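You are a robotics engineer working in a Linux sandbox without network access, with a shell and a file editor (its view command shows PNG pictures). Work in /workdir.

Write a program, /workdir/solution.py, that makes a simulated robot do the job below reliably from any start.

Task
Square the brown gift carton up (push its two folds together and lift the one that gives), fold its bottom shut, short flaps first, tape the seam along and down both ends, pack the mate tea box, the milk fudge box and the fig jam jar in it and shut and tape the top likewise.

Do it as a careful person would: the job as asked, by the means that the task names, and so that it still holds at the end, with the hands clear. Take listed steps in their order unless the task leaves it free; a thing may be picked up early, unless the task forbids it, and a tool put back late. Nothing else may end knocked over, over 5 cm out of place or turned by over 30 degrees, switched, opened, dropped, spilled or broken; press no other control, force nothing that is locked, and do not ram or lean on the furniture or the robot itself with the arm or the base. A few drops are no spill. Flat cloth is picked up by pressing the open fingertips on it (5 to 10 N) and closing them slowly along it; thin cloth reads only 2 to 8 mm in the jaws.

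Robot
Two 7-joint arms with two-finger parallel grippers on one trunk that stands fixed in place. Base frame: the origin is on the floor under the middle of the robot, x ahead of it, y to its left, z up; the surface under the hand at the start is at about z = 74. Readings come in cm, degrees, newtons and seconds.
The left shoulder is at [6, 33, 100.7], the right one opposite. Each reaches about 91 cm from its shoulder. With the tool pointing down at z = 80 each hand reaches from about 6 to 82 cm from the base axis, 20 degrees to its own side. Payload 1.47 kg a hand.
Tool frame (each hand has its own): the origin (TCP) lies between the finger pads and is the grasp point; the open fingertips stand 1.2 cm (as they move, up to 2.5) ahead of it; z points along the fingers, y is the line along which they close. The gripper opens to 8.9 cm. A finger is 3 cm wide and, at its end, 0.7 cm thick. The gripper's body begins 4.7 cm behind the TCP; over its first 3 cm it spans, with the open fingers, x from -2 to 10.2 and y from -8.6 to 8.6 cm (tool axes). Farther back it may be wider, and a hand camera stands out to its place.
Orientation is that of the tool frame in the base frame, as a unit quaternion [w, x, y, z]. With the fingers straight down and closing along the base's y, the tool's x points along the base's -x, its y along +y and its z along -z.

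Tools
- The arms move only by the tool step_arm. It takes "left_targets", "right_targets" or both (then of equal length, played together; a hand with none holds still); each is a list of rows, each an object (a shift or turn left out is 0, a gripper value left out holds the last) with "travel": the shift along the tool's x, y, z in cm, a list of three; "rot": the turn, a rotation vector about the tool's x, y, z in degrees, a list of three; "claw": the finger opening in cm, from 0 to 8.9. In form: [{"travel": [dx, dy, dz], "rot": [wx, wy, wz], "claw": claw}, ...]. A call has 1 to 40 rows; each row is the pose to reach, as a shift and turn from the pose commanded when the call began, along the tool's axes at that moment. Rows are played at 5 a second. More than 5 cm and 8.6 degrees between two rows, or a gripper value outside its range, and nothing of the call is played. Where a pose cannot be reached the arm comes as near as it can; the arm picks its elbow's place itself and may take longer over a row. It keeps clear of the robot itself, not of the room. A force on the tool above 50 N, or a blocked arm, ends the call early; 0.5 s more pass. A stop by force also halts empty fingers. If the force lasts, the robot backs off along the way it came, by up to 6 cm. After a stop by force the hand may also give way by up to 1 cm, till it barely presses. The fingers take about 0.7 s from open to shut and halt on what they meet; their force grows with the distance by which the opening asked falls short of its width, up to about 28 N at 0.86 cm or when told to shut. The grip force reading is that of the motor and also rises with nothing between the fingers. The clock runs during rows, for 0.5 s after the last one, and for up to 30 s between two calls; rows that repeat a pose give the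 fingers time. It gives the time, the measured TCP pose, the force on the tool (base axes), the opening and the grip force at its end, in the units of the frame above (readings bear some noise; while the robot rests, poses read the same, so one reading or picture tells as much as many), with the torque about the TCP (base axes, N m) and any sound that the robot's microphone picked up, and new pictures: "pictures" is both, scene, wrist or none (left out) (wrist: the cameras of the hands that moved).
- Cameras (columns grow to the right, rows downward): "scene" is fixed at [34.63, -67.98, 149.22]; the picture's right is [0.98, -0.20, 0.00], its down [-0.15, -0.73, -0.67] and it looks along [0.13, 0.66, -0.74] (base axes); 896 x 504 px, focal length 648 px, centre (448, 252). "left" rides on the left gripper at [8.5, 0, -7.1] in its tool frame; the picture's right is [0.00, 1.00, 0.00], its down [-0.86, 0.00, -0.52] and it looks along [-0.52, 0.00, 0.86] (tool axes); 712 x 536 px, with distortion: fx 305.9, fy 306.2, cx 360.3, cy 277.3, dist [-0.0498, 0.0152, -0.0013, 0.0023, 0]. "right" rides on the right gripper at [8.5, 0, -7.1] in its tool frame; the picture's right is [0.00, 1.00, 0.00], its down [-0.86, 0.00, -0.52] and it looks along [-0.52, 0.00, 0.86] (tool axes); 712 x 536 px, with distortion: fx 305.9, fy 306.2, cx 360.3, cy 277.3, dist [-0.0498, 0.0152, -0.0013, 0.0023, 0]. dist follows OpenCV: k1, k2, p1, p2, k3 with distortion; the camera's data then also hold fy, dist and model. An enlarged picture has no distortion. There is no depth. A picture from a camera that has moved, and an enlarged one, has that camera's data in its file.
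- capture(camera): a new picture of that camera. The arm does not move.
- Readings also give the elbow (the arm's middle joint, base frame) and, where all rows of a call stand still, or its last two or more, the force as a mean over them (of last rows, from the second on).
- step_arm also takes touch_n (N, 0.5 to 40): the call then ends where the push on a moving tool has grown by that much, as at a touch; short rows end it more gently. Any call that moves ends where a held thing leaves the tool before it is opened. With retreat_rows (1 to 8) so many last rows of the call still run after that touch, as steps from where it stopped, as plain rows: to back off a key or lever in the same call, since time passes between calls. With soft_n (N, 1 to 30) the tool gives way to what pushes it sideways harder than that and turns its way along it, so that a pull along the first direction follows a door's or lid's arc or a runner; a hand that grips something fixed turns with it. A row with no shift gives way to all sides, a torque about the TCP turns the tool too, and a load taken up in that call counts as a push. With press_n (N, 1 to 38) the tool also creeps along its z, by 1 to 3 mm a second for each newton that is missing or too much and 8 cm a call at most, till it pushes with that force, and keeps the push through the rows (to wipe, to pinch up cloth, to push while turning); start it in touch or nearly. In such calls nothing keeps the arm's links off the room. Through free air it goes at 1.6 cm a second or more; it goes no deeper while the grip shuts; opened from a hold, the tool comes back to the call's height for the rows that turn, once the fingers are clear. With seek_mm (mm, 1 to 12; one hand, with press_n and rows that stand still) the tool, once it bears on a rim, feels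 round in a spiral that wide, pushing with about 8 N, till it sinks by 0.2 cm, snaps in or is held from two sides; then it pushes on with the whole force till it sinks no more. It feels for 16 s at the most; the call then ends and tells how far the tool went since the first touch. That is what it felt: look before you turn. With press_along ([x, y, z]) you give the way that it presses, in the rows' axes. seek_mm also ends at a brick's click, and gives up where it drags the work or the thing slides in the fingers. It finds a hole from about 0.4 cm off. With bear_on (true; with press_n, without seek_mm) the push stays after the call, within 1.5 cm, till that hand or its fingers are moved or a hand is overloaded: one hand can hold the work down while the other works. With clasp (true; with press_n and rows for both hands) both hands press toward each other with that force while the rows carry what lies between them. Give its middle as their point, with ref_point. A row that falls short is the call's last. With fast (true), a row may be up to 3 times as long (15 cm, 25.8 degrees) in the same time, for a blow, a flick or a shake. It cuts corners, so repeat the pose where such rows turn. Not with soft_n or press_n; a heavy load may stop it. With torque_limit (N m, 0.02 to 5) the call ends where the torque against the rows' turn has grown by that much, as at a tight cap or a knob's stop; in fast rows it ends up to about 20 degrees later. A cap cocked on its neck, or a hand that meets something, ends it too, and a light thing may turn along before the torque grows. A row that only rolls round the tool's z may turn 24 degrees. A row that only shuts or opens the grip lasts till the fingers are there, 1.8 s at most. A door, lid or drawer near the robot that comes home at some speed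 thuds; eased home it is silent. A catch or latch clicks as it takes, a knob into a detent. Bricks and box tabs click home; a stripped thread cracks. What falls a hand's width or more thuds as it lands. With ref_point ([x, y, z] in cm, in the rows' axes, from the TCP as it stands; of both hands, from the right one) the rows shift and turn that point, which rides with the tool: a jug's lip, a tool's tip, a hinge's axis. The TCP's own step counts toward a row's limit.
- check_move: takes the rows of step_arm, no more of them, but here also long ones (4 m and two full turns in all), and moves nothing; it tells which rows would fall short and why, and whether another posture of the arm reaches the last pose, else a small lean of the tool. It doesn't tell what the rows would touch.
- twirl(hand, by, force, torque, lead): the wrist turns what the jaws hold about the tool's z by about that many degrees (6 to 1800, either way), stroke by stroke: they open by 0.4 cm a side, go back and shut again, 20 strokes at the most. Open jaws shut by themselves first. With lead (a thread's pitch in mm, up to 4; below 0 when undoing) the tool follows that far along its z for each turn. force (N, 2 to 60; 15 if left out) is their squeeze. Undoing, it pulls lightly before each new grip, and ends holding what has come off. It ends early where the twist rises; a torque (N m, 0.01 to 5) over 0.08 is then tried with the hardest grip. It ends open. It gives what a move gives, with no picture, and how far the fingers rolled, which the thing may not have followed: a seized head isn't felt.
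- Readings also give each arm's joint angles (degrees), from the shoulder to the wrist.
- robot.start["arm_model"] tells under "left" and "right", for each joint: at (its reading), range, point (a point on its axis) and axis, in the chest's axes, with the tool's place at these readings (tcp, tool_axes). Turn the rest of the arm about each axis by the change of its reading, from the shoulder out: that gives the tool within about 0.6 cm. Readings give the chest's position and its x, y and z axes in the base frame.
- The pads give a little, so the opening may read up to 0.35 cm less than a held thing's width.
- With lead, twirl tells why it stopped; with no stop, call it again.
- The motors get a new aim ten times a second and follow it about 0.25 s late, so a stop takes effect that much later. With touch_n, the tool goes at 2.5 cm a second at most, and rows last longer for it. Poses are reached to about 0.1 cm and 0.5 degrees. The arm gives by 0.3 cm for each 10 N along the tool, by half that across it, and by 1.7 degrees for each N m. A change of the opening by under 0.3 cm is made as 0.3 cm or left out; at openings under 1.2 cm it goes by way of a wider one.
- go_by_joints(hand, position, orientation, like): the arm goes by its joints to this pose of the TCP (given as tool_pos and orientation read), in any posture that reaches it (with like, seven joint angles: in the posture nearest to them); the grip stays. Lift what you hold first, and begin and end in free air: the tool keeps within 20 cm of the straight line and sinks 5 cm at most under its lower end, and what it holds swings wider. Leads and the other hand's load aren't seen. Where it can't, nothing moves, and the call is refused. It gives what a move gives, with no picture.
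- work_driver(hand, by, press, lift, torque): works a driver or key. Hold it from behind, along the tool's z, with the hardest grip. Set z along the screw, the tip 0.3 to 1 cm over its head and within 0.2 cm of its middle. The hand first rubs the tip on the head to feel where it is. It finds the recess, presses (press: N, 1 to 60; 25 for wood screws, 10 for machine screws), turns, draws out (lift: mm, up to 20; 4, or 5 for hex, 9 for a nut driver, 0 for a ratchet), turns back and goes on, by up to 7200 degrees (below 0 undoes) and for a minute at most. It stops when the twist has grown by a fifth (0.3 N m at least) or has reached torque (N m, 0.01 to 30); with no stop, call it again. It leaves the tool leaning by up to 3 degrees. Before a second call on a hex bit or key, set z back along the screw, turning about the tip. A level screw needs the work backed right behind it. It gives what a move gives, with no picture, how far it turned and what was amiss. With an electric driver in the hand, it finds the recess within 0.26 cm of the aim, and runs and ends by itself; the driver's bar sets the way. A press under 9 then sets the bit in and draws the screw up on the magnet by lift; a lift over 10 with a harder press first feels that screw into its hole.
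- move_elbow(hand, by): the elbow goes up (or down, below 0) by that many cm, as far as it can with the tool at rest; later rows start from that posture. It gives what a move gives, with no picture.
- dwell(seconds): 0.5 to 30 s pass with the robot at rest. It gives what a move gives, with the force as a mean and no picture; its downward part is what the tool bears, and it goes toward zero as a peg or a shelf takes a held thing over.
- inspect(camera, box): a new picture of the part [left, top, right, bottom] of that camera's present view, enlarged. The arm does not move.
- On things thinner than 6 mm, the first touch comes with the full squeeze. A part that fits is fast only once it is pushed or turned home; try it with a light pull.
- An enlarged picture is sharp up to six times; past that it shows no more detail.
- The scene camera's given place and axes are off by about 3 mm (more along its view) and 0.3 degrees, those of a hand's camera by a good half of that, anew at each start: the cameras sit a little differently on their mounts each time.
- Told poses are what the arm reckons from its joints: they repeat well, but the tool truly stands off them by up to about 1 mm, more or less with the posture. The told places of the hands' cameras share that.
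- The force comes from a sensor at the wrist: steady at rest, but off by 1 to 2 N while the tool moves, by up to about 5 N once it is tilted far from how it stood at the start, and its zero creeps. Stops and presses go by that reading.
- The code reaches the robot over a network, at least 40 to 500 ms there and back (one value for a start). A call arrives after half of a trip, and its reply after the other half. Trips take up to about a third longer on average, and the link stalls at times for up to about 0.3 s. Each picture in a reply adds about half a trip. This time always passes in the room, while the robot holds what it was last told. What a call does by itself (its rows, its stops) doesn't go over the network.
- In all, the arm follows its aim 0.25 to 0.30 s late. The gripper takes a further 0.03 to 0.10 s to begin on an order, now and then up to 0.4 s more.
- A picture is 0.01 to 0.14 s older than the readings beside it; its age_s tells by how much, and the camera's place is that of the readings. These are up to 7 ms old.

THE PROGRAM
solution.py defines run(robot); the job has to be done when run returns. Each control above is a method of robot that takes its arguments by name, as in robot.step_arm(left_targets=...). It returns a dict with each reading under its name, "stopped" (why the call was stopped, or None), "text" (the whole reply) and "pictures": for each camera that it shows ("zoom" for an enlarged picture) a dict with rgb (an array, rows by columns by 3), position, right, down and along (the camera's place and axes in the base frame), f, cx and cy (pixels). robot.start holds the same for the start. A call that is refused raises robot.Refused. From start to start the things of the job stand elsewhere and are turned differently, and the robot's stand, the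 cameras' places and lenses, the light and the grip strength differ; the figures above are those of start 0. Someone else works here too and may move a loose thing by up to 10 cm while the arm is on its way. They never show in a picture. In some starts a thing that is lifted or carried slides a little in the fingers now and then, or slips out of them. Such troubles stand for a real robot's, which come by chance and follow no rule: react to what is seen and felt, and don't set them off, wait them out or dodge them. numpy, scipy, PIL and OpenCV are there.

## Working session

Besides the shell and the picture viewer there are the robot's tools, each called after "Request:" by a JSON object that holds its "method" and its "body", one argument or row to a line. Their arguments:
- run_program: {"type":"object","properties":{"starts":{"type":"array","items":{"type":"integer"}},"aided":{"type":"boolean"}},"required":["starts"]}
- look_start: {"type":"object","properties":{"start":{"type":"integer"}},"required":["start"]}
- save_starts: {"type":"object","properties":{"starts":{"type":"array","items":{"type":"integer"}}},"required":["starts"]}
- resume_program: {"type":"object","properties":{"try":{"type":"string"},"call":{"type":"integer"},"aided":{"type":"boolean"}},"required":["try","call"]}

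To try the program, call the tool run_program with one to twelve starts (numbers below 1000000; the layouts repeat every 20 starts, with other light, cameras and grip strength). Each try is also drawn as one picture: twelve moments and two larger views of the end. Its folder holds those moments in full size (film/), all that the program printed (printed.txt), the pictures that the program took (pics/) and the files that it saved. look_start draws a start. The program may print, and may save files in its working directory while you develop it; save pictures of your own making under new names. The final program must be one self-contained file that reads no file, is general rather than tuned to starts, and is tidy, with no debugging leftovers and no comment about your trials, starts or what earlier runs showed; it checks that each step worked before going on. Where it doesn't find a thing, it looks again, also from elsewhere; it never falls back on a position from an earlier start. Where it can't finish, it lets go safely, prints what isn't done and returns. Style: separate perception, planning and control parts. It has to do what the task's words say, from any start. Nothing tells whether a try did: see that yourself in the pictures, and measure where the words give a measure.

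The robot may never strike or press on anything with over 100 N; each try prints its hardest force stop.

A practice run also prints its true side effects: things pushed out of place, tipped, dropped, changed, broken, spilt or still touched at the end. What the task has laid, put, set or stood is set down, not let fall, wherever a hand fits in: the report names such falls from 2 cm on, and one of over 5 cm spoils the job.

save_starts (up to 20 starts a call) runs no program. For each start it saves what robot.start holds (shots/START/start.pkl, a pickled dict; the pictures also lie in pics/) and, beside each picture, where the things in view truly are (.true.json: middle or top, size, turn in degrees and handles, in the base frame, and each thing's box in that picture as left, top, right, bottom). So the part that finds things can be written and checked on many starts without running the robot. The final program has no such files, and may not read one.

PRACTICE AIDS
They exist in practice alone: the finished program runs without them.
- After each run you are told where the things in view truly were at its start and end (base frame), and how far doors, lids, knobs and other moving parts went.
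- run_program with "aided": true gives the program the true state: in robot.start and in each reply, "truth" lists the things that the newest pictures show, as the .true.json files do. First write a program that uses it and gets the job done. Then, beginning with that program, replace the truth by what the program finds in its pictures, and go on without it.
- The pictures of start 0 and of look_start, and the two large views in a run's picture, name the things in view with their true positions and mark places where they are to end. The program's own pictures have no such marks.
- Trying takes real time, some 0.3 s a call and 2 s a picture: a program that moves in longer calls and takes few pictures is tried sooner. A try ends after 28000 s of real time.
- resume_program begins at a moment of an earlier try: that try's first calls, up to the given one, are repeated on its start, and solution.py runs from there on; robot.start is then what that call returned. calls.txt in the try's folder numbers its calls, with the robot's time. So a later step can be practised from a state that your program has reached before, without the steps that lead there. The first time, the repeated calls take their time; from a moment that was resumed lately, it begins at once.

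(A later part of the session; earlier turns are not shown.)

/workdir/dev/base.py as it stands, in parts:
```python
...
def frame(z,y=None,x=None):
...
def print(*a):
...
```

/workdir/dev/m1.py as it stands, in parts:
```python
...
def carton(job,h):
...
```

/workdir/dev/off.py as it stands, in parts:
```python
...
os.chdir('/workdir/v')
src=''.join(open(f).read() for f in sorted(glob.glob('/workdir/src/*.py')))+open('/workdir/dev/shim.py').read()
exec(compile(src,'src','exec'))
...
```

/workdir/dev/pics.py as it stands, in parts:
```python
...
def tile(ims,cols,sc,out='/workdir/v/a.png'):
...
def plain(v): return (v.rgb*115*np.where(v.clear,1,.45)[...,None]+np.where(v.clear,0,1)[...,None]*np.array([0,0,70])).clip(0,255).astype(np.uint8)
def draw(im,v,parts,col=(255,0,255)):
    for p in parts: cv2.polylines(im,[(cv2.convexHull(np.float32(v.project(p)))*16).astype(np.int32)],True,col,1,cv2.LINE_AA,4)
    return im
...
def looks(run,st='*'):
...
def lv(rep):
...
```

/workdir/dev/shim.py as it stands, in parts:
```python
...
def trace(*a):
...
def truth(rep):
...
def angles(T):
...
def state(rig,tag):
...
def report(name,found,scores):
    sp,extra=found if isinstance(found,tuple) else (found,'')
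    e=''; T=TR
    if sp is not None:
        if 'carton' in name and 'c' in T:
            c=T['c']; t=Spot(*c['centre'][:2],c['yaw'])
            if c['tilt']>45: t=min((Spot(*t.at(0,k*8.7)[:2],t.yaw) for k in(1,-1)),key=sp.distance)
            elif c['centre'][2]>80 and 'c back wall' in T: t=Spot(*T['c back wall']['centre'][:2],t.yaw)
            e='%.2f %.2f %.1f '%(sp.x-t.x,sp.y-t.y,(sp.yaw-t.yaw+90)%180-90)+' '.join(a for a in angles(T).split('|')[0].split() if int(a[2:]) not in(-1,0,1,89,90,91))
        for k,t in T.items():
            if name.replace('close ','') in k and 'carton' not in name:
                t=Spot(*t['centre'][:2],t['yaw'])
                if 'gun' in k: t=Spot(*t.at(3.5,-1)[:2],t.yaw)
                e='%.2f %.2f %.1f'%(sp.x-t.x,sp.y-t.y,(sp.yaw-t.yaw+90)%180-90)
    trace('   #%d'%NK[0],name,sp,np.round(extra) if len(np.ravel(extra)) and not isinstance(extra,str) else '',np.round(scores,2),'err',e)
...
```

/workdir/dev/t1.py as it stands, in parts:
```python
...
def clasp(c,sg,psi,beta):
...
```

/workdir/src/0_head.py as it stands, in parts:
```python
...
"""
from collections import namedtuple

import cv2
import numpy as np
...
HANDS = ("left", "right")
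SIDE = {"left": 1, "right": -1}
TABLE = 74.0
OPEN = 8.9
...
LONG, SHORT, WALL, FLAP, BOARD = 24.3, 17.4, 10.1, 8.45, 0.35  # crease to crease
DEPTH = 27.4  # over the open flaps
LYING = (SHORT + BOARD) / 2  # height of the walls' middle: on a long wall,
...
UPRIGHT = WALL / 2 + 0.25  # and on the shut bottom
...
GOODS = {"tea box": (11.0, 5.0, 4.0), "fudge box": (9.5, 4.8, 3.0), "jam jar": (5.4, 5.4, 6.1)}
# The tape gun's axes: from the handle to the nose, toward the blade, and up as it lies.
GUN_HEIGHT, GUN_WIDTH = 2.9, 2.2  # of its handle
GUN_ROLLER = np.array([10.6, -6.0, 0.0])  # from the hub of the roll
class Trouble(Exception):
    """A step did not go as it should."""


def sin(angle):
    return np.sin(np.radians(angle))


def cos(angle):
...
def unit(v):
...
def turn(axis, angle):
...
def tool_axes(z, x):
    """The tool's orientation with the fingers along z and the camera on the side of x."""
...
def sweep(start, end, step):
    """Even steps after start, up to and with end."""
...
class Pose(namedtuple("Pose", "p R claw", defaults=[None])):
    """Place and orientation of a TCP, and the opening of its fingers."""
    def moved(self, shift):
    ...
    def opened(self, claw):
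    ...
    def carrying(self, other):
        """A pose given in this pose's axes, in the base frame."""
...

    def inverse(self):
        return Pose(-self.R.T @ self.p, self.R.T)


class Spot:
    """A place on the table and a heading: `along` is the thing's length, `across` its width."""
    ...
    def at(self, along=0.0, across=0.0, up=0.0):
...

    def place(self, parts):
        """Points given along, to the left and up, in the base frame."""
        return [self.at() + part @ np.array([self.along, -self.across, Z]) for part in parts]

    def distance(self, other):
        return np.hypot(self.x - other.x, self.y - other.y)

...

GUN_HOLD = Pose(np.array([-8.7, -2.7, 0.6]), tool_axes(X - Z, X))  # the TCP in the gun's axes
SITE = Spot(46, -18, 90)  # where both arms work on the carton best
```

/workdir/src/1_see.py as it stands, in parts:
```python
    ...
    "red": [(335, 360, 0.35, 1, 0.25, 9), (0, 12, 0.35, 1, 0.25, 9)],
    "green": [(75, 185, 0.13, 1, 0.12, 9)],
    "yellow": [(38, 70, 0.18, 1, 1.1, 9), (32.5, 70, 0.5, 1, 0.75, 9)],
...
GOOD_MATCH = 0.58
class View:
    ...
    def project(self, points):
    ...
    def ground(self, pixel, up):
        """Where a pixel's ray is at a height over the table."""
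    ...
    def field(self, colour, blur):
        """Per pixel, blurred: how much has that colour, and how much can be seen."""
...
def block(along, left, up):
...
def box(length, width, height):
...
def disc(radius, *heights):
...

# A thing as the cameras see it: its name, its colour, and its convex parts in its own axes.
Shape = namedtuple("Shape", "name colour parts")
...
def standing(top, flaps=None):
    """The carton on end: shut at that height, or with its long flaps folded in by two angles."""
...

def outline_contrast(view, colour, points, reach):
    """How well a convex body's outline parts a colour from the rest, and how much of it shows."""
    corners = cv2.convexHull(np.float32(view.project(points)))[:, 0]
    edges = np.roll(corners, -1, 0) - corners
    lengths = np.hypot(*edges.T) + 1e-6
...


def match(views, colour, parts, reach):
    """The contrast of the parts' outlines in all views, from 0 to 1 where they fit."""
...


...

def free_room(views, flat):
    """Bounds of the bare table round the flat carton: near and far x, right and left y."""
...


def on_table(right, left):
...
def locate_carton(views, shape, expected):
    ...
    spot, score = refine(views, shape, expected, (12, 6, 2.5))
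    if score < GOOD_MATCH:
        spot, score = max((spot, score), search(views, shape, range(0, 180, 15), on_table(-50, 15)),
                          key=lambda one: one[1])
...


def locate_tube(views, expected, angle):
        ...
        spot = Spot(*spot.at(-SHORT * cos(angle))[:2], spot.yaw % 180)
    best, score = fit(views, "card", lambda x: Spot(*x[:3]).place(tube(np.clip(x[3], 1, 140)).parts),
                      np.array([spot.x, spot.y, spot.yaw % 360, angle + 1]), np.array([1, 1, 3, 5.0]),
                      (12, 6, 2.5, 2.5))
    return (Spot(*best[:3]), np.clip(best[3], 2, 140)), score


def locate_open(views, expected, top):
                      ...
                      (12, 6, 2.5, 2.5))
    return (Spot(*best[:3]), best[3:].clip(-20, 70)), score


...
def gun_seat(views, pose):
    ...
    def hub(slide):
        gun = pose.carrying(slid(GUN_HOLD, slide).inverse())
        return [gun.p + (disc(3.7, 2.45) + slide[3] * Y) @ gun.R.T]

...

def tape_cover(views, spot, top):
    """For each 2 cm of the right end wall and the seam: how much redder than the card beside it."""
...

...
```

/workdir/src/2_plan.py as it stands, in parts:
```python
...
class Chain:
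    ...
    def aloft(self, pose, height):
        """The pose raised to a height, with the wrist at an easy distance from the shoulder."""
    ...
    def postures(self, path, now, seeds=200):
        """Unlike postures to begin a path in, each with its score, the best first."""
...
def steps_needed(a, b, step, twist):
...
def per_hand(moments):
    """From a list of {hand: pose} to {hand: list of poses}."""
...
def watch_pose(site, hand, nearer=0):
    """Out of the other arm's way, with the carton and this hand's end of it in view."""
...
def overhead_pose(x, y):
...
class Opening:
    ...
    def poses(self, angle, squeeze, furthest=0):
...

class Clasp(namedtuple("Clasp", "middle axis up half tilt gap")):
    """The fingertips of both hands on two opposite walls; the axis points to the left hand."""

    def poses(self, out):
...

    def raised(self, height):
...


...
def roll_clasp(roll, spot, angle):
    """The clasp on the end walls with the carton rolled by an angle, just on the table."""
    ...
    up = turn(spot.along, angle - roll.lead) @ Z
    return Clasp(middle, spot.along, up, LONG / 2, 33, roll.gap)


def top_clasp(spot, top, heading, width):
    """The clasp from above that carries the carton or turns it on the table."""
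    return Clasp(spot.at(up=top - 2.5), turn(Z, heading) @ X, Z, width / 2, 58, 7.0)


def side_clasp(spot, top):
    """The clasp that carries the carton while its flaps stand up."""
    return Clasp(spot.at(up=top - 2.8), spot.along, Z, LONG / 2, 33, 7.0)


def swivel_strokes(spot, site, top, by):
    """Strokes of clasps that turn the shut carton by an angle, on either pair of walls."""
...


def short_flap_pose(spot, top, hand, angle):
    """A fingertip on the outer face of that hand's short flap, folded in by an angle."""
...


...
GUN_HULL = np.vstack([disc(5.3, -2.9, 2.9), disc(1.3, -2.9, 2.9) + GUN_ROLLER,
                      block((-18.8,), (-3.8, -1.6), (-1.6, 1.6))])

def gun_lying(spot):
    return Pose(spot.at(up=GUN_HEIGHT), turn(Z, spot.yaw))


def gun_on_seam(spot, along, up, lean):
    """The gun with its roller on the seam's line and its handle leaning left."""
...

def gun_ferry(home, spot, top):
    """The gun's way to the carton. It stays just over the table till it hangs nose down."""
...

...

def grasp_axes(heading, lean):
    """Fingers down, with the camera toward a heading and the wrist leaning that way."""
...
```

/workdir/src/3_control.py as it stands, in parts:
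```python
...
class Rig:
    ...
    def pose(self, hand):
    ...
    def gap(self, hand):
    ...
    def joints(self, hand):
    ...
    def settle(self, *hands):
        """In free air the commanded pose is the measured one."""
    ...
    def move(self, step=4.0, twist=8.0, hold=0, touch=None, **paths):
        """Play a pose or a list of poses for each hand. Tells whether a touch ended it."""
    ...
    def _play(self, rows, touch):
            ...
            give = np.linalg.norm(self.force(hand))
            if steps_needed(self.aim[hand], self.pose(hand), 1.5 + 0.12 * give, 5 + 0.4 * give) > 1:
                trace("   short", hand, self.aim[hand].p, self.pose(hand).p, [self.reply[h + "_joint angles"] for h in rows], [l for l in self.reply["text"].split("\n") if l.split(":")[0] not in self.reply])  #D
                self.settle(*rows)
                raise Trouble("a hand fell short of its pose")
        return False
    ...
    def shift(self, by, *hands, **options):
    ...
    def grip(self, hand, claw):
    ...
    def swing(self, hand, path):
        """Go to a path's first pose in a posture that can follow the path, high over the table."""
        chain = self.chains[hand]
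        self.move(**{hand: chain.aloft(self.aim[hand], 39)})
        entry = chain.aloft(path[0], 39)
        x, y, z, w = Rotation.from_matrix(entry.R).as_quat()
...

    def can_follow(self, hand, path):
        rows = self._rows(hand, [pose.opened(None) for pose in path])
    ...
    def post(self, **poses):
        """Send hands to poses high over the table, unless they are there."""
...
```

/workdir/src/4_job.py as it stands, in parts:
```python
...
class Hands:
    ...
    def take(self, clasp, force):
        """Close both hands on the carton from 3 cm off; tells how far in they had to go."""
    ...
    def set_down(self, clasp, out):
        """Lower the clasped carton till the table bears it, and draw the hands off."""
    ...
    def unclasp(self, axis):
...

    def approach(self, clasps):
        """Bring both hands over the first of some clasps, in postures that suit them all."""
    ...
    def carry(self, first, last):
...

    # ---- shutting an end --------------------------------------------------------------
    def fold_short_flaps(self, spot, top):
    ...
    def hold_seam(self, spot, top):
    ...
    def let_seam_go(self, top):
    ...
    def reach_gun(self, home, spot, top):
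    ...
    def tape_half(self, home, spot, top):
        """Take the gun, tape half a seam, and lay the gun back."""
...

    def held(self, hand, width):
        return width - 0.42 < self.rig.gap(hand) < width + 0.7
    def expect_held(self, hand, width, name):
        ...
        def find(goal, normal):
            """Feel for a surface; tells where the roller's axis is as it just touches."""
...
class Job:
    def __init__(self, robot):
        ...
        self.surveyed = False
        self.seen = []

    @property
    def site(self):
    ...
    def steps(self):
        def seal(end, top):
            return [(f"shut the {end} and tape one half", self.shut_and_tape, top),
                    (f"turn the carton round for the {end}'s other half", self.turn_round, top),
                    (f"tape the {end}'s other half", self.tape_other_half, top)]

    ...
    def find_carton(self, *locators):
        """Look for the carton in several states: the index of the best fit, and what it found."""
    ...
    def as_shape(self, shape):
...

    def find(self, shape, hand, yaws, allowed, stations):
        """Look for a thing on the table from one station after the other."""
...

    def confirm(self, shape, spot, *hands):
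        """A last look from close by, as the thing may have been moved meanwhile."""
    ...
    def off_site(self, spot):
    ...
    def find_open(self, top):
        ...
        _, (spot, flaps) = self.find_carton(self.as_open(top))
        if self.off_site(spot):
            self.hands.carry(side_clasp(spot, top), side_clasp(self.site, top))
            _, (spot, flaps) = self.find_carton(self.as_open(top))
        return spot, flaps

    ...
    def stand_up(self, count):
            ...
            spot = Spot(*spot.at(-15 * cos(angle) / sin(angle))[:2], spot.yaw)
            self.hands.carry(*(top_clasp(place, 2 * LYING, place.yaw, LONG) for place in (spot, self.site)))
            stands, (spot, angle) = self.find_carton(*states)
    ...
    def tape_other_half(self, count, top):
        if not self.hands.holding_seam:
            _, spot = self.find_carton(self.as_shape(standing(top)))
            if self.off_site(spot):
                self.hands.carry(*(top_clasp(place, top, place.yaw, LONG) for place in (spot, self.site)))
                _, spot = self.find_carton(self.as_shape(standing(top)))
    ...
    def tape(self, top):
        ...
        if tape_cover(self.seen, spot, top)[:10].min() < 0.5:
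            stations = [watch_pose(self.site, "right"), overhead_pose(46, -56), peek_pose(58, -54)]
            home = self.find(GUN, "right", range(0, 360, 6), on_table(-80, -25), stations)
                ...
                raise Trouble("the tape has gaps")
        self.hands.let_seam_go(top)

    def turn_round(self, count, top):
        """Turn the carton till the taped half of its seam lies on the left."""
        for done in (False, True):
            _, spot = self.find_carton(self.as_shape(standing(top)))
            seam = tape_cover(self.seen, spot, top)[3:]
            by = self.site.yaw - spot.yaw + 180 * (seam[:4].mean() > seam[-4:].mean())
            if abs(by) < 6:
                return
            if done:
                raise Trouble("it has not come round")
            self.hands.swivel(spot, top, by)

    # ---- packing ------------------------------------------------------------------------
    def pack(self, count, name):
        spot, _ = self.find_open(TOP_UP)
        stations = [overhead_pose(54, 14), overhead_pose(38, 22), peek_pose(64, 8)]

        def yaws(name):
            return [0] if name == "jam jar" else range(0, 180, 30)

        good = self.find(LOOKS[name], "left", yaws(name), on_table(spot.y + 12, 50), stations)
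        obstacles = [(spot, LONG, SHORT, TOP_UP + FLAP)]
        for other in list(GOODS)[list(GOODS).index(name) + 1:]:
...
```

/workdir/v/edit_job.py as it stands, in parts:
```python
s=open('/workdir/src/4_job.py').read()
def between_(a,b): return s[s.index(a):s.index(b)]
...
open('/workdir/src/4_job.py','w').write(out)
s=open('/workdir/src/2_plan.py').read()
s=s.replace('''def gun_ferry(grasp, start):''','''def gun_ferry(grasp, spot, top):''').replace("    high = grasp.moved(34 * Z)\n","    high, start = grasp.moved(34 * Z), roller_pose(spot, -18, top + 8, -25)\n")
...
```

```bash
cd /workdir && python3 - <<'E'
def sub(p,a,b):
    s=open(p).read(); assert s.count(a)==1,(p,a,s.count(a)); open(p,'w').write(s.replace(a,b))
P='src/2_plan.py'; J='src/4_job.py'; C='src/3_control.py'; S='src/1_see.py'; H='src/0_head.py'
sub(P,'''class Clasp(namedtuple("Clasp", "middle axis up half tilt gap")):
    """The fingertips of both hands on two opposite walls; the axis points to the left hand."""
''','''class Clasp(namedtuple("Clasp", "middle axis up half tilt gap clear")):
    """Both hands' fingertips on two opposite walls. The axis points to the left hand; raised
    by `clear`, the fingers are over the carton."""
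''')
sub(P,'LONG / 2, 33, roll.gap)','LONG / 2, 33, roll.gap, 13)')
sub(P,'width / 2, 58, 7.0)','width / 2, 63, 7.0, 6)')
sub(P,'LONG / 2, 33, 7.0)','LONG / 2, 33, 7.0, 13)')
s=open(P).read(); a=s.index('def swivel_strokes'); b=s.index('def short_flap_pose')
s=s[:a]+'''def swivel_stroke(spot, site, top, by):
    """Clasps, on either pair of walls, that turn the shut carton by as much of an angle as they can."""
    quarters = np.floor((spot.yaw - (55 if by > 0 else 65)) / 90)
    heading, width = spot.yaw - 90 * quarters, SHORT if quarters % 2 else LONG
    return [top_clasp(spot, top, heading, width)] + [
        top_clasp(site, top, h, width) for h in sweep(heading, np.clip(heading + by, 60, 150), 7)]


'''+s[b:]
open(P,'w').write(s)
s=open(J).read(); a=s.index('    def approach(self, clasps)'); b=s.index('    # ---- shutting an end')
s=s[:a]+'''    def carry(self, clasps, force=8.5, lift=0.8):
        """Take the carton by the first clasp, lead it through the rest, and set it down."""
        rig, first, last = self.rig, clasps[0], clasps[-1]
        preview = per_hand([first.raised(first.clear).poses(4), first.poses(3)]
                           + [clasp.poses(0) for clasp in clasps[::2] + [last]]
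                           + [last.poses(3.5), last.raised(last.clear).poses(3.5)])
        for hand in HANDS:
            rig.swing(hand, preview[hand])
        try:
            out = self.take(first, force)
            rig.move(step=2, twist=7, **per_hand([clasp.raised(lift).poses(out) for clasp in clasps]))
            state(rig, "conveyed")  #D
            self.set_down(last, out)
        except Trouble:
            rig.shift(-lift * Z, *HANDS, step=0.2, touch=3)
            self.unclasp(unit(rig.aim["left"].p - rig.aim["right"].p))
            raise
        rig.shift(last.clear * Z, *HANDS)

    def roll(self, roll, spot):
        """Give the carton a quarter roll, and set it down at the site."""
        self.carry([roll_clasp(roll, spot, 0)] + [roll_clasp(roll, self.site, a) for a in sweep(0, 90, 7)],
                   force=7, lift=1.5)
        self.rig.move(**{hand: self.rig.aim[hand].moved(9 * Z + 3 * side * Y) for hand, side in SIDE.items()})

'''+s[b:]
s=s.replace('self.hands.carry(side_clasp(spot, top), side_clasp(self.site, top))','self.hands.carry([side_clasp(spot, top), side_clasp(self.site, top)])')
s=s.replace('self.hands.carry(*(top_clasp(place, 2 * LYING, place.yaw, LONG) for place in (spot, self.site)))','self.hands.carry([top_clasp(place, 2 * LYING, place.yaw, LONG) for place in (spot, self.site)])')
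s=s.replace('''            if self.off_site(spot):
                self.hands.carry(*(top_clasp(place, top, place.yaw, LONG) for place in (spot, self.site)))
                _, spot = self.find_carton(self.as_shape(standing(top)))
''','')
a=s.index('        for done in (False, True):'); b=s.index('    # ---- packing ------------------------------------------------------------------------')
s=s[:a]+'''        for _ in range(6):
            _, spot = self.find_carton(self.as_shape(standing(top)))
            seam = tape_cover(self.seen, spot, top)[3:]
            by = self.site.yaw - spot.yaw + 180 * (seam[:4].mean() > seam[-4:].mean())
            if abs(by) < 90 and not self.off_site(spot):
                return spot
            self.hands.carry(swivel_stroke(spot, self.site, top, by))
        raise Trouble("it has not come round")

'''+s[b:]
s=s.replace('''            _, spot = self.find_carton(self.as_shape(standing(top)))
            self.hands.hold_seam(spot, top)
''','''            self.hands.hold_seam(self.turn_round(top), top)
''')
s=s.replace('def turn_round(self, count, top):','def turn_round(self, top):')
s=s.replace('''                    (f"turn the carton round for the {end}'s other half", self.turn_round, top),
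                    (f"tape the {end}'s other half", self.tape_other_half, top)]''','''                    (f"turn it round and tape the {end}'s other half", self.tape_other_half, top)]''')
open(J,'w').write(s)
sub(S,'''    if score < GOOD_MATCH:
        spot, score = max((spot''','''    if score < GOOD_MATCH + 0.1:
        spot, score = max((spot''')
# shortfall
sub(C,'''            if steps_needed(self.aim[hand], self.pose(hand), 1.5''','''            if steps_needed(self.aim[hand], self.pose(hand), 1.5''')
sub(C,'raise Trouble("a hand fell short of its pose")','raise FellShort("a hand fell short of its pose")')
sub(H,'''    """A step did not go as it should."""
''','''    """A step did not go as it should."""


class FellShort(Trouble):
    """An arm could not follow its rows in the posture that it had."""
''')
sub(C,'''        self.move(**{hand: chain.aloft(self.aim[hand], 39)})
''','''        with suppress(FellShort):
            self.move(**{hand: chain.aloft(self.aim[hand], 39)})
''')
sub(H,'from collections import namedtuple\n','from collections import namedtuple\nfrom contextlib import suppress\n')
E
cat > /tmp/a.py <<'E'
exec(open('/workdir/dev/pics.py').read())
L=looks(38,3); M=looks(37,3)
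for rep in (L[4],L[13],L[14],M[-2]):
    v=lv(rep); g=[t for k,t in truth(rep).items() if 'gun' in k][0]; print(g)
    u=v.project(np.array(g['centre'])).astype(int); w=v.hsv[max(0,u[1]-50):u[1]+50,max(0,u[0]-50):u[0]+50].reshape(-1,3); w=w[(w[:,1]>.3)&(w[:,0]>14)&(w[:,0]<60)]
    print(np.percentile(w,[2,10,50,90,98],axis=0).T.round(2).tolist())
E
python3 /tmp/a.py
```

```text
{'name': 'red tape gun', 'centre': [42.9, -58.6, 76.9], 'size': [30.7, 12.5, 5.8], 'yaw': 10.0, 'tilt': 0, 'foot_top_z': [74.0, 79.8], 'handles': [[34.0, -61.9, 76.9]]}
[[18.73, 25.54, 29.54, 30.23, 30.4], [0.35, 0.59, 0.7, 0.71, 0.83], [0.75, 1.27, 1.7, 1.79, 1.83]]
{'name': 'red tape gun', 'centre': [35.2, -70.6, 78.9], 'size': [30.7, 12.5, 5.8], 'yaw': 81.0, 'tilt': 90, 'foot_top_z': [67.6, 90.3], 'handles': [[33.8, -79.9, 77.2]]}
[[18.93, 24.97, 28.52, 31.85, 32.67], [0.38, 0.62, 0.7, 0.73, 0.75], [0.78, 1.23, 1.68, 1.81, 1.83]]
{'name': 'red tape gun', 'centre': [35.2, -70.6, 78.9], 'size': [30.7, 12.5, 5.8], 'yaw': 81.0, 'tilt': 90, 'foot_top_z': [67.6, 90.3], 'handles': [[33.8, -79.9, 77.2]]}
[[17.55, 24.43, 27.56, 31.66, 32.57], [0.38, 0.59, 0.7, 0.74, 0.77], [0.54, 0.77, 1.52, 1.7, 1.74]]
{'name': 'red tape gun', 'centre': [36.4, -75.9, 76.7], 'size': [30.7, 12.5, 5.8], 'yaw': 115.0, 'tilt': 176, 'foot_top_z': [72.5, 80.9], 'handles': [[38.8, -85.1, 76.0]]}
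[[16.42, 23.78, 29.57, 31.42, 31.76], [0.32, 0.42, 0.71, 0.72, 0.73], [0.77, 0.93, 1.57, 1.63, 1.64]]
```

```bash
cd /workdir && python3 - <<'E'
def sub(p,a,b,n=1):
    s=open(p).read(); assert s.count(a)==n,(p,a,s.count(a)); open(p,'w').write(s.replace(a,b))
def cut(p,a,b,new):
    s=open(p).read(); i=s.index(a); j=s.index(b,i); open(p,'w').write(s[:i]+new+s[j:])
P='src/2_plan.py'; J='src/4_job.py'; C='src/3_control.py'; S='src/1_see.py'; H='src/0_head.py'
cut(H,'    def place(self, parts):','    def distance(','''    def pose(self):
        """Its axes: along, to the left and up."""
        return Pose(self.at(), turn(Z, self.yaw))

''')
sub(H,'''    def inverse(self):''','''    def place(self, points):
        """Points given in this pose's axes, in the base frame."""
        return self.p + points @ self.R.T

    def inverse(self):''')
sub(H,'''GUN_HOLD = Pose(''','''# The ways in which the tape gun can rest on the table.
GUN_RESTS = {"flat": Pose(2.9 * Z, np.eye(3)),
             "upside down": Pose(2.95 * Z, turn(Y, -4.4) @ turn(X, 180)),
             "on its roll": Pose(5.25 * Z, turn(Y, -21) @ turn(X, -90)),
             "on its roller": Pose(5.9 * Z, turn(Y, -6.8) @ turn(X, 90))}
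GUN_HOLD = Pose(''')
sub(H,'GUN_HEIGHT, GUN_WIDTH = 2.9, 2.2  # of its handle','GUN_WIDTH = 2.2  # of its handle')
sub(S,'''    "green":''','''    "tape": [(21, 38, 0.53, 0.9, 0.4, 9)],
    "green":''')
cut(S,'# A thing as the cameras see it','def outline_contrast','''class Shape(namedtuple("Shape", "name parts")):
    """A thing as the cameras see it: convex parts, each a colour and its corners."""

    def placed(self, pose):
        return Shape(self.name, [(colour, pose.place(points)) for colour, points in self.parts])


def tube(angle):
    """The carton lying on a long wall, with its end walls risen to an angle."""
    low = block((-LONG / 2 - 0.1, LONG / 2 + 0.1), (-DEPTH / 2, DEPTH / 2), (0, BOARD))
    high = low + [-(SHORT - 0.7 * cos(angle)) * cos(angle), 0, SHORT * sin(angle)]
    return Shape("carton", [("card", np.vstack([low, high]))])


def standing(top, flaps=()):
    """The carton on end: shut at that height, or with its long flaps folded in by two angles."""
    points = box(LONG + BOARD, SHORT + BOARD, top + BOARD / 2)
    for side, angle in zip((1, -1), flaps):
        edge = side * (SHORT / 2 + 0.15 - FLAP * sin(angle))
        points = np.vstack([points, block((-LONG / 2, LONG / 2), (edge,), (top + FLAP * cos(angle),))])
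    return Shape("carton", [("card", points)])


ON_ITS_SIDE = Shape("carton", [
    ("card", block((-LONG / 2 - 0.2, LONG / 2 + 0.2), (-UPRIGHT, DEPTH / 2), (0, 2 * LYING)))])
LOOKS = {"tea box": Shape("tea box", [("green", box(*GOODS["tea box"]))]),
         "fudge box": Shape("fudge box", [("yellow", box(*GOODS["fudge box"]))]),
         "jam jar": Shape("jam jar", [("yellow", disc(2.6, 5.7, 6.1))])}
GUN_HANDLE = block((-18.8, -6.0), (-3.7, -1.5), (-1.5, 1.5))
GUN_HUB = disc(3.7, 2.45)
GUN_TAPE = np.vstack([disc(5.3, -2.4, 2.4), disc(1.2, -2.4, 2.4) + GUN_ROLLER])


def gun_shape(rest):
    """The handle, and the hub, the tape or what the gun's side plate leaves open of the hub."""
    parts = {"flat": [("red", GUN_HUB), ("red", GUN_HANDLE)],
             "upside down": [("red", np.minimum(GUN_HANDLE, [-9, 9, 9])),
                             ("red", np.maximum(-GUN_HUB, [-3.4, 1.4, -9]))]}
    on_edge = [("red", GUN_HANDLE), ("tape", GUN_TAPE)]
    return Shape("tape gun", parts.get(rest, on_edge)).placed(GUN_RESTS[rest])


''')
cut(S,'def match(','def free_room','''def match(views, shape, reach):
    """The contrast of a shape's outlines in all views, from 0 to 1 where they fit."""
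    contrast, seen = np.mean([outline_contrast(view, *part, reach)
                              for view in views for part in shape.parts], 0)
    return contrast / (0.9 * max(seen, 0.25) + 0.1)


def fit(views, shape_at, guess, steps, reaches):
    """Vary the numbers that place a shape till its outlines fit: the numbers, the match."""
    for reach in reaches:
        simplex = guess + np.vstack([np.zeros(len(steps)), np.diag(steps) * reach / 4])
        guess = minimize(lambda x: -match(views, shape_at(x), reach), guess, method="Nelder-Mead",
                         options={"initial_simplex": simplex, "xatol": 0.01 * reach,
                                  "fatol": 1, "maxfev": 250}).x
    return guess, match(views, shape_at(guess), 2 * reaches[-1])


def refine(views, shape, spot, reaches):
    """The place near a spot where a shape fits best, and how well."""
    best, score = fit(views, lambda x: shape.placed(Spot(*x).pose()),
                      [spot.x, spot.y, spot.yaw], [1, 1, 5], reaches)
    return Spot(*best), score


def search(views, shape, yaws, allowed):
    """Try a shape all over the patches of its colour: the best place that is allowed, its match."""
    colour, points = shape.parts[0]
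    middle = points.mean(0)
    size = np.sqrt(np.ptp(points[:, :2], axis=0).prod())
    reach = float(np.clip(0.7 * size, 5, 14))
    trials = []
    for view in views:
        patches = (view.field(colour, 2.0)[..., 0] > 0.5).astype(np.uint8)
        count, labels, stats, centres = cv2.connectedComponentsWithStats(patches)
        for label in range(1, count):
            pixel = np.linalg.norm(view.ground(centres[label], middle[2]) - view.position) / view.focal
            if not 0.3 < stats[label, cv2.CC_STAT_AREA] * (pixel / size) ** 2 < 8:
                continue
            stride = max(2, int(0.3 * size / pixel))
            inside = np.argwhere(labels[::stride, ::stride] == label)[:, ::-1] * stride
            for seed in [centres[label], *inside]:
                x, y, _ = view.ground(seed, middle[2])
                trials += [Spot(*Spot(x, y, yaw).at(-middle[0], middle[1])[:2], yaw) for yaw in yaws]
    trials = sorted(filter(allowed, trials), key=lambda spot: -match(views, shape.placed(spot.pose()), reach))
    found = [refine(views, shape, spot, (reach, 0.5 * reach, 2.5)) for spot in trials[:6]]
    return max((one for one in found if allowed(one[0])), key=lambda one: one[1], default=(None, 0))


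''')
cut(S,'''    best, score = fit(views, "card", lambda x: Spot(*x[:3]).place(tube''','    return (Spot(*best[:3]), np.clip','''    best, score = fit(views, lambda x: tube(np.clip(x[3], 1, 140)).placed(Spot(*x[:3]).pose()),
                      [spot.x, spot.y, spot.yaw % 360, angle + 1], [1, 1, 3, 5], (12, 6, 2.5, 2.5))
''')
cut(S,'''    best, score = fit(views, "card",
''','    return (Spot(*best[:3]), best[3:].clip','''    best, score = fit(views, lambda x: standing(top, x[3:].clip(-20, 70)).placed(Spot(*x[:3]).pose()),
                      [spot.x, spot.y, spot.yaw % 180, 0, 0], [1, 1, 3, 10, 10], (12, 6, 2.5, 2.5))
''')
cut(S,'''        return [gun.p + (disc(3.7''','def tape_cover','''        return Shape("hub", [("red", GUN_HUB + slide[3] * Y)]).placed(gun)

    return fit(views, hub, np.zeros(4), [0.3, 0.3, 2, 0.1], (30, 14, 6, 3, 3))


''')
sub(P,'    return Pose(spot.at(up=GUN_HEIGHT), turn(Z, spot.yaw))','    return spot.pose().carrying(GUN_RESTS[rest])')
sub(P,'def gun_lying(spot):','def gun_lying(spot, rest="flat"):')
sub(J,'(seam[:4].mean() > seam[-4:].mean())','(seam[:4].mean() > seam[-4:].mean() + 0.4)')
sub('dev/pics.py',"    for p in parts: cv2.polylines","    for p in ([q for _,q in parts.parts] if hasattr(parts,'parts') else parts): cv2.polylines")
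E
cat > /tmp/a.py <<'E'
exec(open('/workdir/dev/pics.py').read())
L=looks(38,3); M=looks(37,3); ims=[]
for rep in (L[3],L[4],L[13],L[14],M[-2],M[-1]):
    v=lv(rep); g=[t for k,t in truth(rep).items() if 'gun' in k]; g=g[0] if g else {}; print(g.get('centre'),g.get('yaw'),g.get('tilt')); R=[]
    for rest in GUN_RESTS:
        t=time.time(); sp,sc=search([v],gun_shape(rest),range(0,360,10),on_table(-90,-25)); R.append((sc,rest,sp))
        print('  ',rest,sp,round(sc,2),round(time.time()-t,1), sp and gun_lying(sp,rest).place(np.array([-3.5,-1,0])).round(1))
    sc,rest,sp=max(R,key=lambda r:r[0]); ims.append(draw(plain(v),v,gun_shape(rest).placed(sp.pose()),(0,255,255)))
tile(ims,3,.7)
E
python3 /tmp/a.py
```

```text
[42.9, -58.6, 76.9] 10.0 0
   flat (46.13 -57.07 10.4) 0.88 0.6 [ 42.9 -58.7  76.9]
   upside down (18.62 -62.00 188.9) 0.72 1.1 [ 22.2 -62.4  76.7]
   on its roll (21.99 -63.80 188.2) 0.57 0.8 [ 25.6 -63.3  78.9]
   on its roller (22.84 -64.40 190.7) 0.58 0.7 [ 26.1 -63.8  78.5]
[42.9, -58.6, 76.9] 10.0 0
   flat (46.63 -56.98 10.8) 0.87 0.4 [ 43.4 -58.6  76.9]
   upside down (22.43 -61.47 190.4) 0.76 0.6 [ 26.  -61.8  76.7]
   on its roll (22.91 -63.37 189.1) 0.41 0.5 [ 26.5 -62.8  78.9]
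   on its roller (23.37 -63.58 190.1) 0.45 0.5 [ 26.7 -63.   78.5]
[35.2, -70.6, 78.9] 81.0 90
   flat None 0 0.0 None
   upside down (26.90 -84.61 261.3) 0.11 0.4 [ 28.4 -81.3  76.7]
   on its roll None 0 0.0 None
   on its roller None 0 0.0 None
[35.2, -70.6, 78.9] 81.0 90
   flat (35.52 -76.53 49.4) 0.25 0.4 [ 34.  -79.8  76.9]
   upside down (41.49 -68.28 67.8) 0.29 0.5 [ 39.2 -71.1  76.7]
   on its roll (35.45 -67.20 81.0) 0.74 0.4 [ 34.9 -70.8  78.9]
   on its roller (36.16 -67.26 78.5) 0.53 0.4 [ 35.5 -70.5  78.5]
[36.4, -75.9, 76.7] 115.0 176
   flat (32.05 -78.20 117.4) 0.27 0.4 [ 34.6 -80.8  76.9]
   upside down (35.36 -72.42 115.3) 0.73 0.4 [ 35.9 -76.   76.7]
   on its roll (37.10 -72.98 100.7) 0.29 0.4 [ 37.8 -76.5  78.9]
   on its roller (35.54 -77.03 110.4) 0.26 0.4 [ 36.7 -80.2  78.5]
[36.4, -75.9, 76.7] 115.0 176
   flat None 0 0.0 None
   upside down (41.11 -71.39 98.5) 0.37 0.5 [ 40.6 -75.   76.7]
   on its roll (48.52 -81.39 35.2) 0.4 0.3 [ 45.6 -83.5  78.9]
   on its roller (39.56 -78.73 98.2) 0.19 0.3 [ 40.  -82.1  78.5]
```

View /workdir/v/a.png

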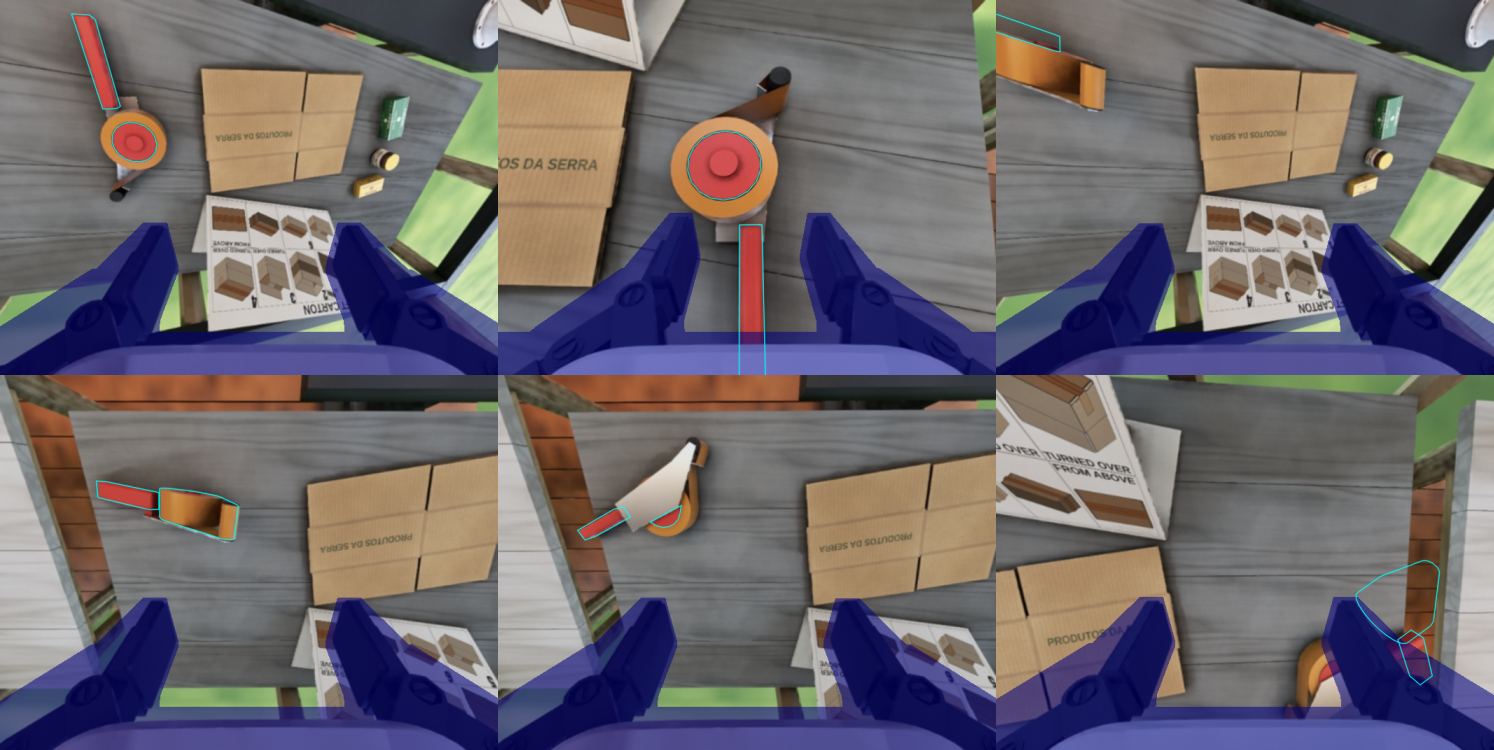

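```bash
cd /workdir && cat > dev/ed.py <<'E'
import os; os.chdir('/workdir')
def sub(p,a,b,n=1):
    s=open(p).read(); assert s.count(a)==n,(p,a,s.count(a)); open(p,'w').write(s.replace(a,b))
def cut(p,a,b,new):
    s=open(p).read(); i=s.index(a); j=s.index(b,i); open(p,'w').write(s[:i]+new+s[j:])
P='src/2_plan.py'; J='src/4_job.py'; C='src/3_control.py'; S='src/1_see.py'; H='src/0_head.py'
E
python3 - <<'E'
exec(open('/workdir/dev/ed.py').read())
cut(S,'    contrast, seen = np.mean([outline_contrast','def fit(','''    contrast, seen = np.mean([[outline_contrast(view, *part, reach) for part in shape.parts]
                              for view in views], 0).T
    return np.mean(contrast / (0.9 * np.maximum(seen, 0.25) + 0.1))


''')
cut(P,'def gun_ferry(','def grasp_axes','''def gun_skimming(G, hold, place, gap=0.7):
    """The gun turned to G with the TCP over a place, and its lowest point just over the table."""
    hub = place - G @ hold.p
    return Pose(np.r_[hub[:2], TABLE + gap - (GUN_HULL @ G[2]).min()], G)


def gun_ferry(home, spot, top):
    """The gun's way to the carton. It stays just over the table till it hangs nose down."""
    start = gun_lying(home).carrying(GUN_HOLD).p
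    end = np.array([np.clip(start[0] - 6, 36, 48), spot.y - 37, 0])
    way = [gun_skimming(turn(Z, home.yaw * (1 - angle / 180)) @ turn(X - Z, -angle), GUN_HOLD,
                        start + (end - start) * min(1, angle / 72)) for angle in range(0, 181, 12)]
    return way, [way[-1].moved((top - 2) * Z), gun_on_seam(spot, -18, top + 8, -25)]


def holding(hold, poses):
    """The TCP's poses for those of a thing that it holds."""
    return [pose.carrying(hold) for pose in poses]


def gun_topples(spot, rest):
    """Ways of a fingertip across the top of the roll that tip the gun onto its side plate."""
    gun = gun_lying(spot, rest)
    return [[Pose(gun.p + off * gun.R[:, 2] + up * Z, tool_axes(-Z, camera), 0)
             for off, up in ((6, 16), (6, 6.4), (-3.5, 6.4), (-3.5, 16))]
            for camera in (-spot.along, gun.R[:, 2])]


def gun_shifts(spot, rest, home, site):
    """Ways of the hand that take the lying gun from above, turn it clear of the carton and lay it home."""
    by = (home.yaw - spot.yaw + 180) % 360 - 180
    turning = [Spot(44, site.y - 35, spot.yaw + by * k) for k in (0, 0.5, 1) if abs(by) > 25]
    along, left, up = (-8.7, -2.7, 3.5) if rest == "flat" else (-12, 2.7, 3.0)
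    holds = [Pose(np.array([along, left, up]), tool_axes(-Z, camera)) for camera in (X, -X)]
    places = [place.pose().moved(Z) for place in [spot, *turning, home]]
    return [holding(hold, [spot.pose(), *places, home.pose()]) for hold in holds]


def gun_righting(spot):
    """The hand's way that takes the overturned gun and rolls it onto the rim of its roll."""
    hold = Pose(np.array([-12, -2.7, -1.0]), tool_axes(X + Z, X))
    grasp = gun_lying(spot, "upside down").carrying(hold)
    way = [gun_skimming(turn(Z, spot.yaw) @ turn(Y, 30 * min(1, 1.5 * k)) @ turn(X, 180 + 95 * k),
                        hold, grasp.p) for k in np.linspace(0, 1, 9)]
    return [grasp] + holding(hold, way)


''')
sub(C,'''    def can_follow(self''','''    def easiest(self, hand, paths):
        """The one of some paths that suits the arm best."""
        chain = self.chains[hand]
        return max(paths, key=lambda path: max([-999] + [
            score for score, _ in chain.postures([chain.aloft(path[0], 39)] + path, self.joints(hand), 60)]))

    def can_follow(self''')
sub(J,'''    def held(self, hand, width):''','''    def topple_gun(self, spot, rest):
        path = self.rig.easiest("right", gun_topples(spot, rest))
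        self.rig.swing("right", path)
        if self.rig.move(right=path[1:3], step=1, touch=10):
            raise Trouble("the tape gun does not tip over")
        self.rig.move(right=path[3])

    def relay(self, hand, name, width, path):
        """Grip a thing at a path's first pose, lead it along, and set it down at the last."""
        rig = self.rig
        rig.swing(hand, [path[0].moved(12 * Z).opened(min(width + 4, OPEN))] + path + [path[-1].moved(8 * Z)])
        if rig.move(step=1, touch=8, **{hand: path[0]}):
            raise Trouble("the fingers came down on the " + name)
        try:
            rig.grip(hand, 0)
            self.expect_held(hand, width, name)
            rig.move(step=2.5, twist=6, hold=1, **{hand: path[1:-1] + [path[-1].moved(Z)]})
            rig.shift(-4 * Z, hand, step=0.15, touch=4)
            trace("   relaid", (rig.aim[hand].p - path[-1].p).round(2), rig.gap(hand))  #D
        finally:
            rig.grip(hand, min(width + 4, OPEN))
            rig.settle(hand)
            rig.shift(-7 * rig.aim[hand].R[:, 2], hand, step=1.5)

    def held(self, hand, width):''')
cut(J,'    def find(self, shape, hand','    def confirm(','''    def find(self, shapes, hand, yaws, allowed, stations):
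        """Look for a thing from one station after the other: which of its shapes shows, and where."""
        for station in stations:
            self.rig.post(**{hand: station})
            self.seen, best = self.rig.views(hand), (GOOD_MATCH, None, None)
            for key, shape in shapes.items():
                spot, score = search(self.seen, shape, yaws, allowed)
                report(shape.name + " " + key, spot, [score])  #D
                best = max(best, (score, key, spot), key=lambda one: one[0])
                if score > GOOD_MATCH + 0.22:
                    break
            if best[1]:
                return best[1:]
        raise Trouble(f"the {shape.name} is not found")

''')
cut(J,'            stations = [watch_pose(self.site, "right")','            _, spot = self.find_carton(self.as_shape(standing(top)))\n            trace("   tape"','''            home = self.find_gun()
            self.hands.reach_gun(home, spot, top)
            self.gun_home = self.confirm(gun_shape("flat"), home, "right")
            self.hands.tape_half(self.gun_home, spot, top)
''')
sub(J,'''        self.hands.let_seam_go(top)

''','''        self.hands.let_seam_go(top)
        if self.gun_home:
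            self.find_gun()

    def find_gun(self):
        """The gun lying flat. If it has slipped from the hand, it is first set right and laid home."""
        shapes, hands = {rest: gun_shape(rest) for rest in GUN_RESTS}, self.hands
        stations = [watch_pose(self.site, "right")] + [overhead_pose(*xy) for xy in ((42, -60), (56, -56), (42, -40))]
        for _ in range(8):
            rest, spot = self.find(shapes, "right", range(0, 360, 10), on_table(-90, -15), stations)
            home = self.gun_home or spot
            if rest not in ("flat", "upside down"):
                hands.topple_gun(spot, rest)
            elif spot.distance(home) > 4 or abs((spot.yaw - home.yaw + 180) % 360 - 180) > 15:
                paths = gun_shifts(spot, rest, home, self.site)
                hands.relay("right", "tape gun", GUN_WIDTH, self.rig.easiest("right", paths))
            elif rest != "flat":
                hands.relay("right", "tape gun", GUN_WIDTH, gun_righting(spot))
            else:
                self.gun_home = None
                return Spot(spot.x, spot.y, (spot.yaw + 180) % 360 - 180)
        raise Trouble("the tape gun does not come to lie flat")

''')
sub(J,'''        self.seen = []
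''','''        self.seen = []
        self.gun_home = None  # where the gun was taken from, till it is seen to be back
''')
sub(J,'good = self.find(LOOKS[name], "left"','_, good = self.find({name: LOOKS[name]}, "left"')
sub('dev/shim.py',"if name.replace('close ','') in k and","if ' '.join(name.replace('close ','').split()[:2]) in k and")
sub('dev/shim.py',"if 'gun' in k: t=Spot(*t.at(3.5,-1)[:2],t.yaw)\n                e='%.2f %.2f %.1f'%(sp.x-t.x,sp.y-t.y,(sp.yaw-t.yaw+90)%180-90)","if 'gun' in k: t=Spot(*t.at(3.5,-1 if T[k]['tilt']<45 else 1 if T[k]['tilt']>135 else 0)[:2],t.yaw)\n                e='%.2f %.2f %.1f tilt %d z%.1f'%(sp.x-t.x,sp.y-t.y,(sp.yaw-t.yaw+90)%180-90,T[k]['tilt'],T[k]['centre'][2])")
E
cat > /tmp/c.py <<'E'
exec(open('/workdir/dev/off.py').read())
for hm in (Spot(46,-57,10),Spot(66,-50,10),Spot(56,-47,10),Spot(50,-62,10)):
    print(hm,best('right',gun_righting(hm)))
p=gun_righting(Spot(46,-57,10)); print([(q.p.round(1),q.R[:,2].round(2)) for q in p[::3]])
for y in range(0,360,45):
    sp=Spot(40,-70,y); print(y,[(best('right',p)or[None])[0] for p in gun_shifts(sp,'flat',Spot(56,-50,10),SITE)],[(best('right',p)or[None])[0] for p in gun_topples(sp,'on its roll')])
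E
python3 /tmp/c.py; python3 /tmp/a.py
```

```text
(46.00 -57.00 10.0) (-37, '[-18.   0.  -2.   0.   0.  -0. -13.   0.] dip0 [-44. -41. -16. 140.  39.  65. -80.] [-33.  29. -42. 121.  57. 109. -46.]')
(66.00 -50.00 10.0) (-24, '[  0.   0.  -3.  -6.   0.  -0. -12.   0.] dip0 [ -7. -23. -17. 131.  36.  34. -59.] [-14.  34. -37. 113.  81.  99. -31.]')
(56.00 -47.00 10.0) (-46, '[-24.   0.  -1.  -4.   0.  -0. -13.   0.] dip0 [-39. -39.   4. 142.  49.  50. -69.] [-39.  16. -14. 133.  66.  88. -37.]')
(50.00 -62.00 10.0) (-21, '[ -2.   0.  -5.   0.   0.  -0. -11.   0.] dip0 [ -9. -38. -41. 132.  22.  52. -68.] [  72.  -40. -136.  111.   33.   84.  -20.]')
[(array([ 33.7, -56.4,  77. ]), array([ 0.75,  0.13, -0.65])), (array([ 33.7, -56.4,  83.9]), array([ 0.51,  0.38, -0.77])), (array([ 33.7, -56.4,  88.9]), array([ 0.34,  0.68, -0.65])), (array([ 33.7, -56.4,  88.5]), array([ 0.51,  0.81, -0.3 ]))]
0 [-15, -16] [-14, -13]
45 [-16, -17] [-14, -21]
90 [-16, -16] [-15, -15]
135 [-24, -15] [-15, -15]
180 [None, -13] [-13, -14]
225 [-17, None] [-13, -13]
270 [-20, None] [-13, -13]
315 [-20, -90] [-21, -12]
[42.9, -58.6, 76.9] 10.0 0
   flat (46.13 -57.07 10.4) 0.88 0.6 [ 42.9 -58.7  76.9]
   upside down (46.87 -62.33 11.0) 0.4 1.1 [ 43.3 -62.   76.7]
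   on its roll (46.50 -58.10 16.1) 0.43 0.8 [ 43.  -59.1  78.9]
   on its roller (46.54 -59.82 10.4) 0.39 0.7 [ 43.2 -60.4  78.5]
[42.9, -58.6, 76.9] 10.0 0
   flat (46.64 -56.97 10.8) 0.86 0.4 [ 43.4 -58.6  76.9]
   upside down (22.43 -61.49 190.4) 0.42 0.6 [ 26.  -61.8  76.7]
   on its roll (47.21 -59.03 11.2) 0.28 0.6 [ 43.7 -59.7  78.9]
   on its roller (47.02 -59.05 11.6) 0.32 0.5 [ 43.7 -59.7  78.5]
[35.2, -70.6, 78.9] 81.0 90
   flat None 0 0.0 None
   upside down (26.95 -83.77 261.1) 0.06 0.4 [ 28.5 -80.5  76.7]
   on its roll None 0 0.0 None
   on its roller None 0 0.0 None
[35.2, -70.6, 78.9] 81.0 90
   flat (35.52 -76.53 49.4) 0.25 0.4 [ 34.  -79.8  76.9]
   upside down (41.49 -68.28 67.8) 0.29 0.5 [ 39.2 -71.1  76.7]
   on its roll (35.45 -67.20 81.0) 0.74 0.4 [ 34.9 -70.8  78.9]
   on its roller (36.16 -67.26 78.5) 0.53 0.4 [ 35.5 -70.5  78.5]
[36.4, -75.9, 76.7] 115.0 176
   flat (32.05 -78.20 117.4) 0.27 0.4 [ 34.6 -80.8  76.9]
   upside down (35.36 -72.42 115.3) 0.73 0.4 [ 35.9 -76.   76.7]
   on its roll (37.10 -72.98 100.7) 0.29 0.4 [ 37.8 -76.5  78.9]
   on its roller (35.54 -77.03 110.4) 0.26 0.3 [ 36.7 -80.2  78.5]
[36.4, -75.9, 76.7] 115.0 176
   flat None 0 0.0 None
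   upside down (38.74 -71.42 106.2) 0.32 0.4 [ 38.8 -75.1  76.7]
   on its roll (38.37 -71.39 98.0) 0.56 0.4 [ 38.9 -75.   78.9]
   on its roller (39.56 -78.81 98.3) 0.21 0.3 [ 40.  -82.1  78.5]
```

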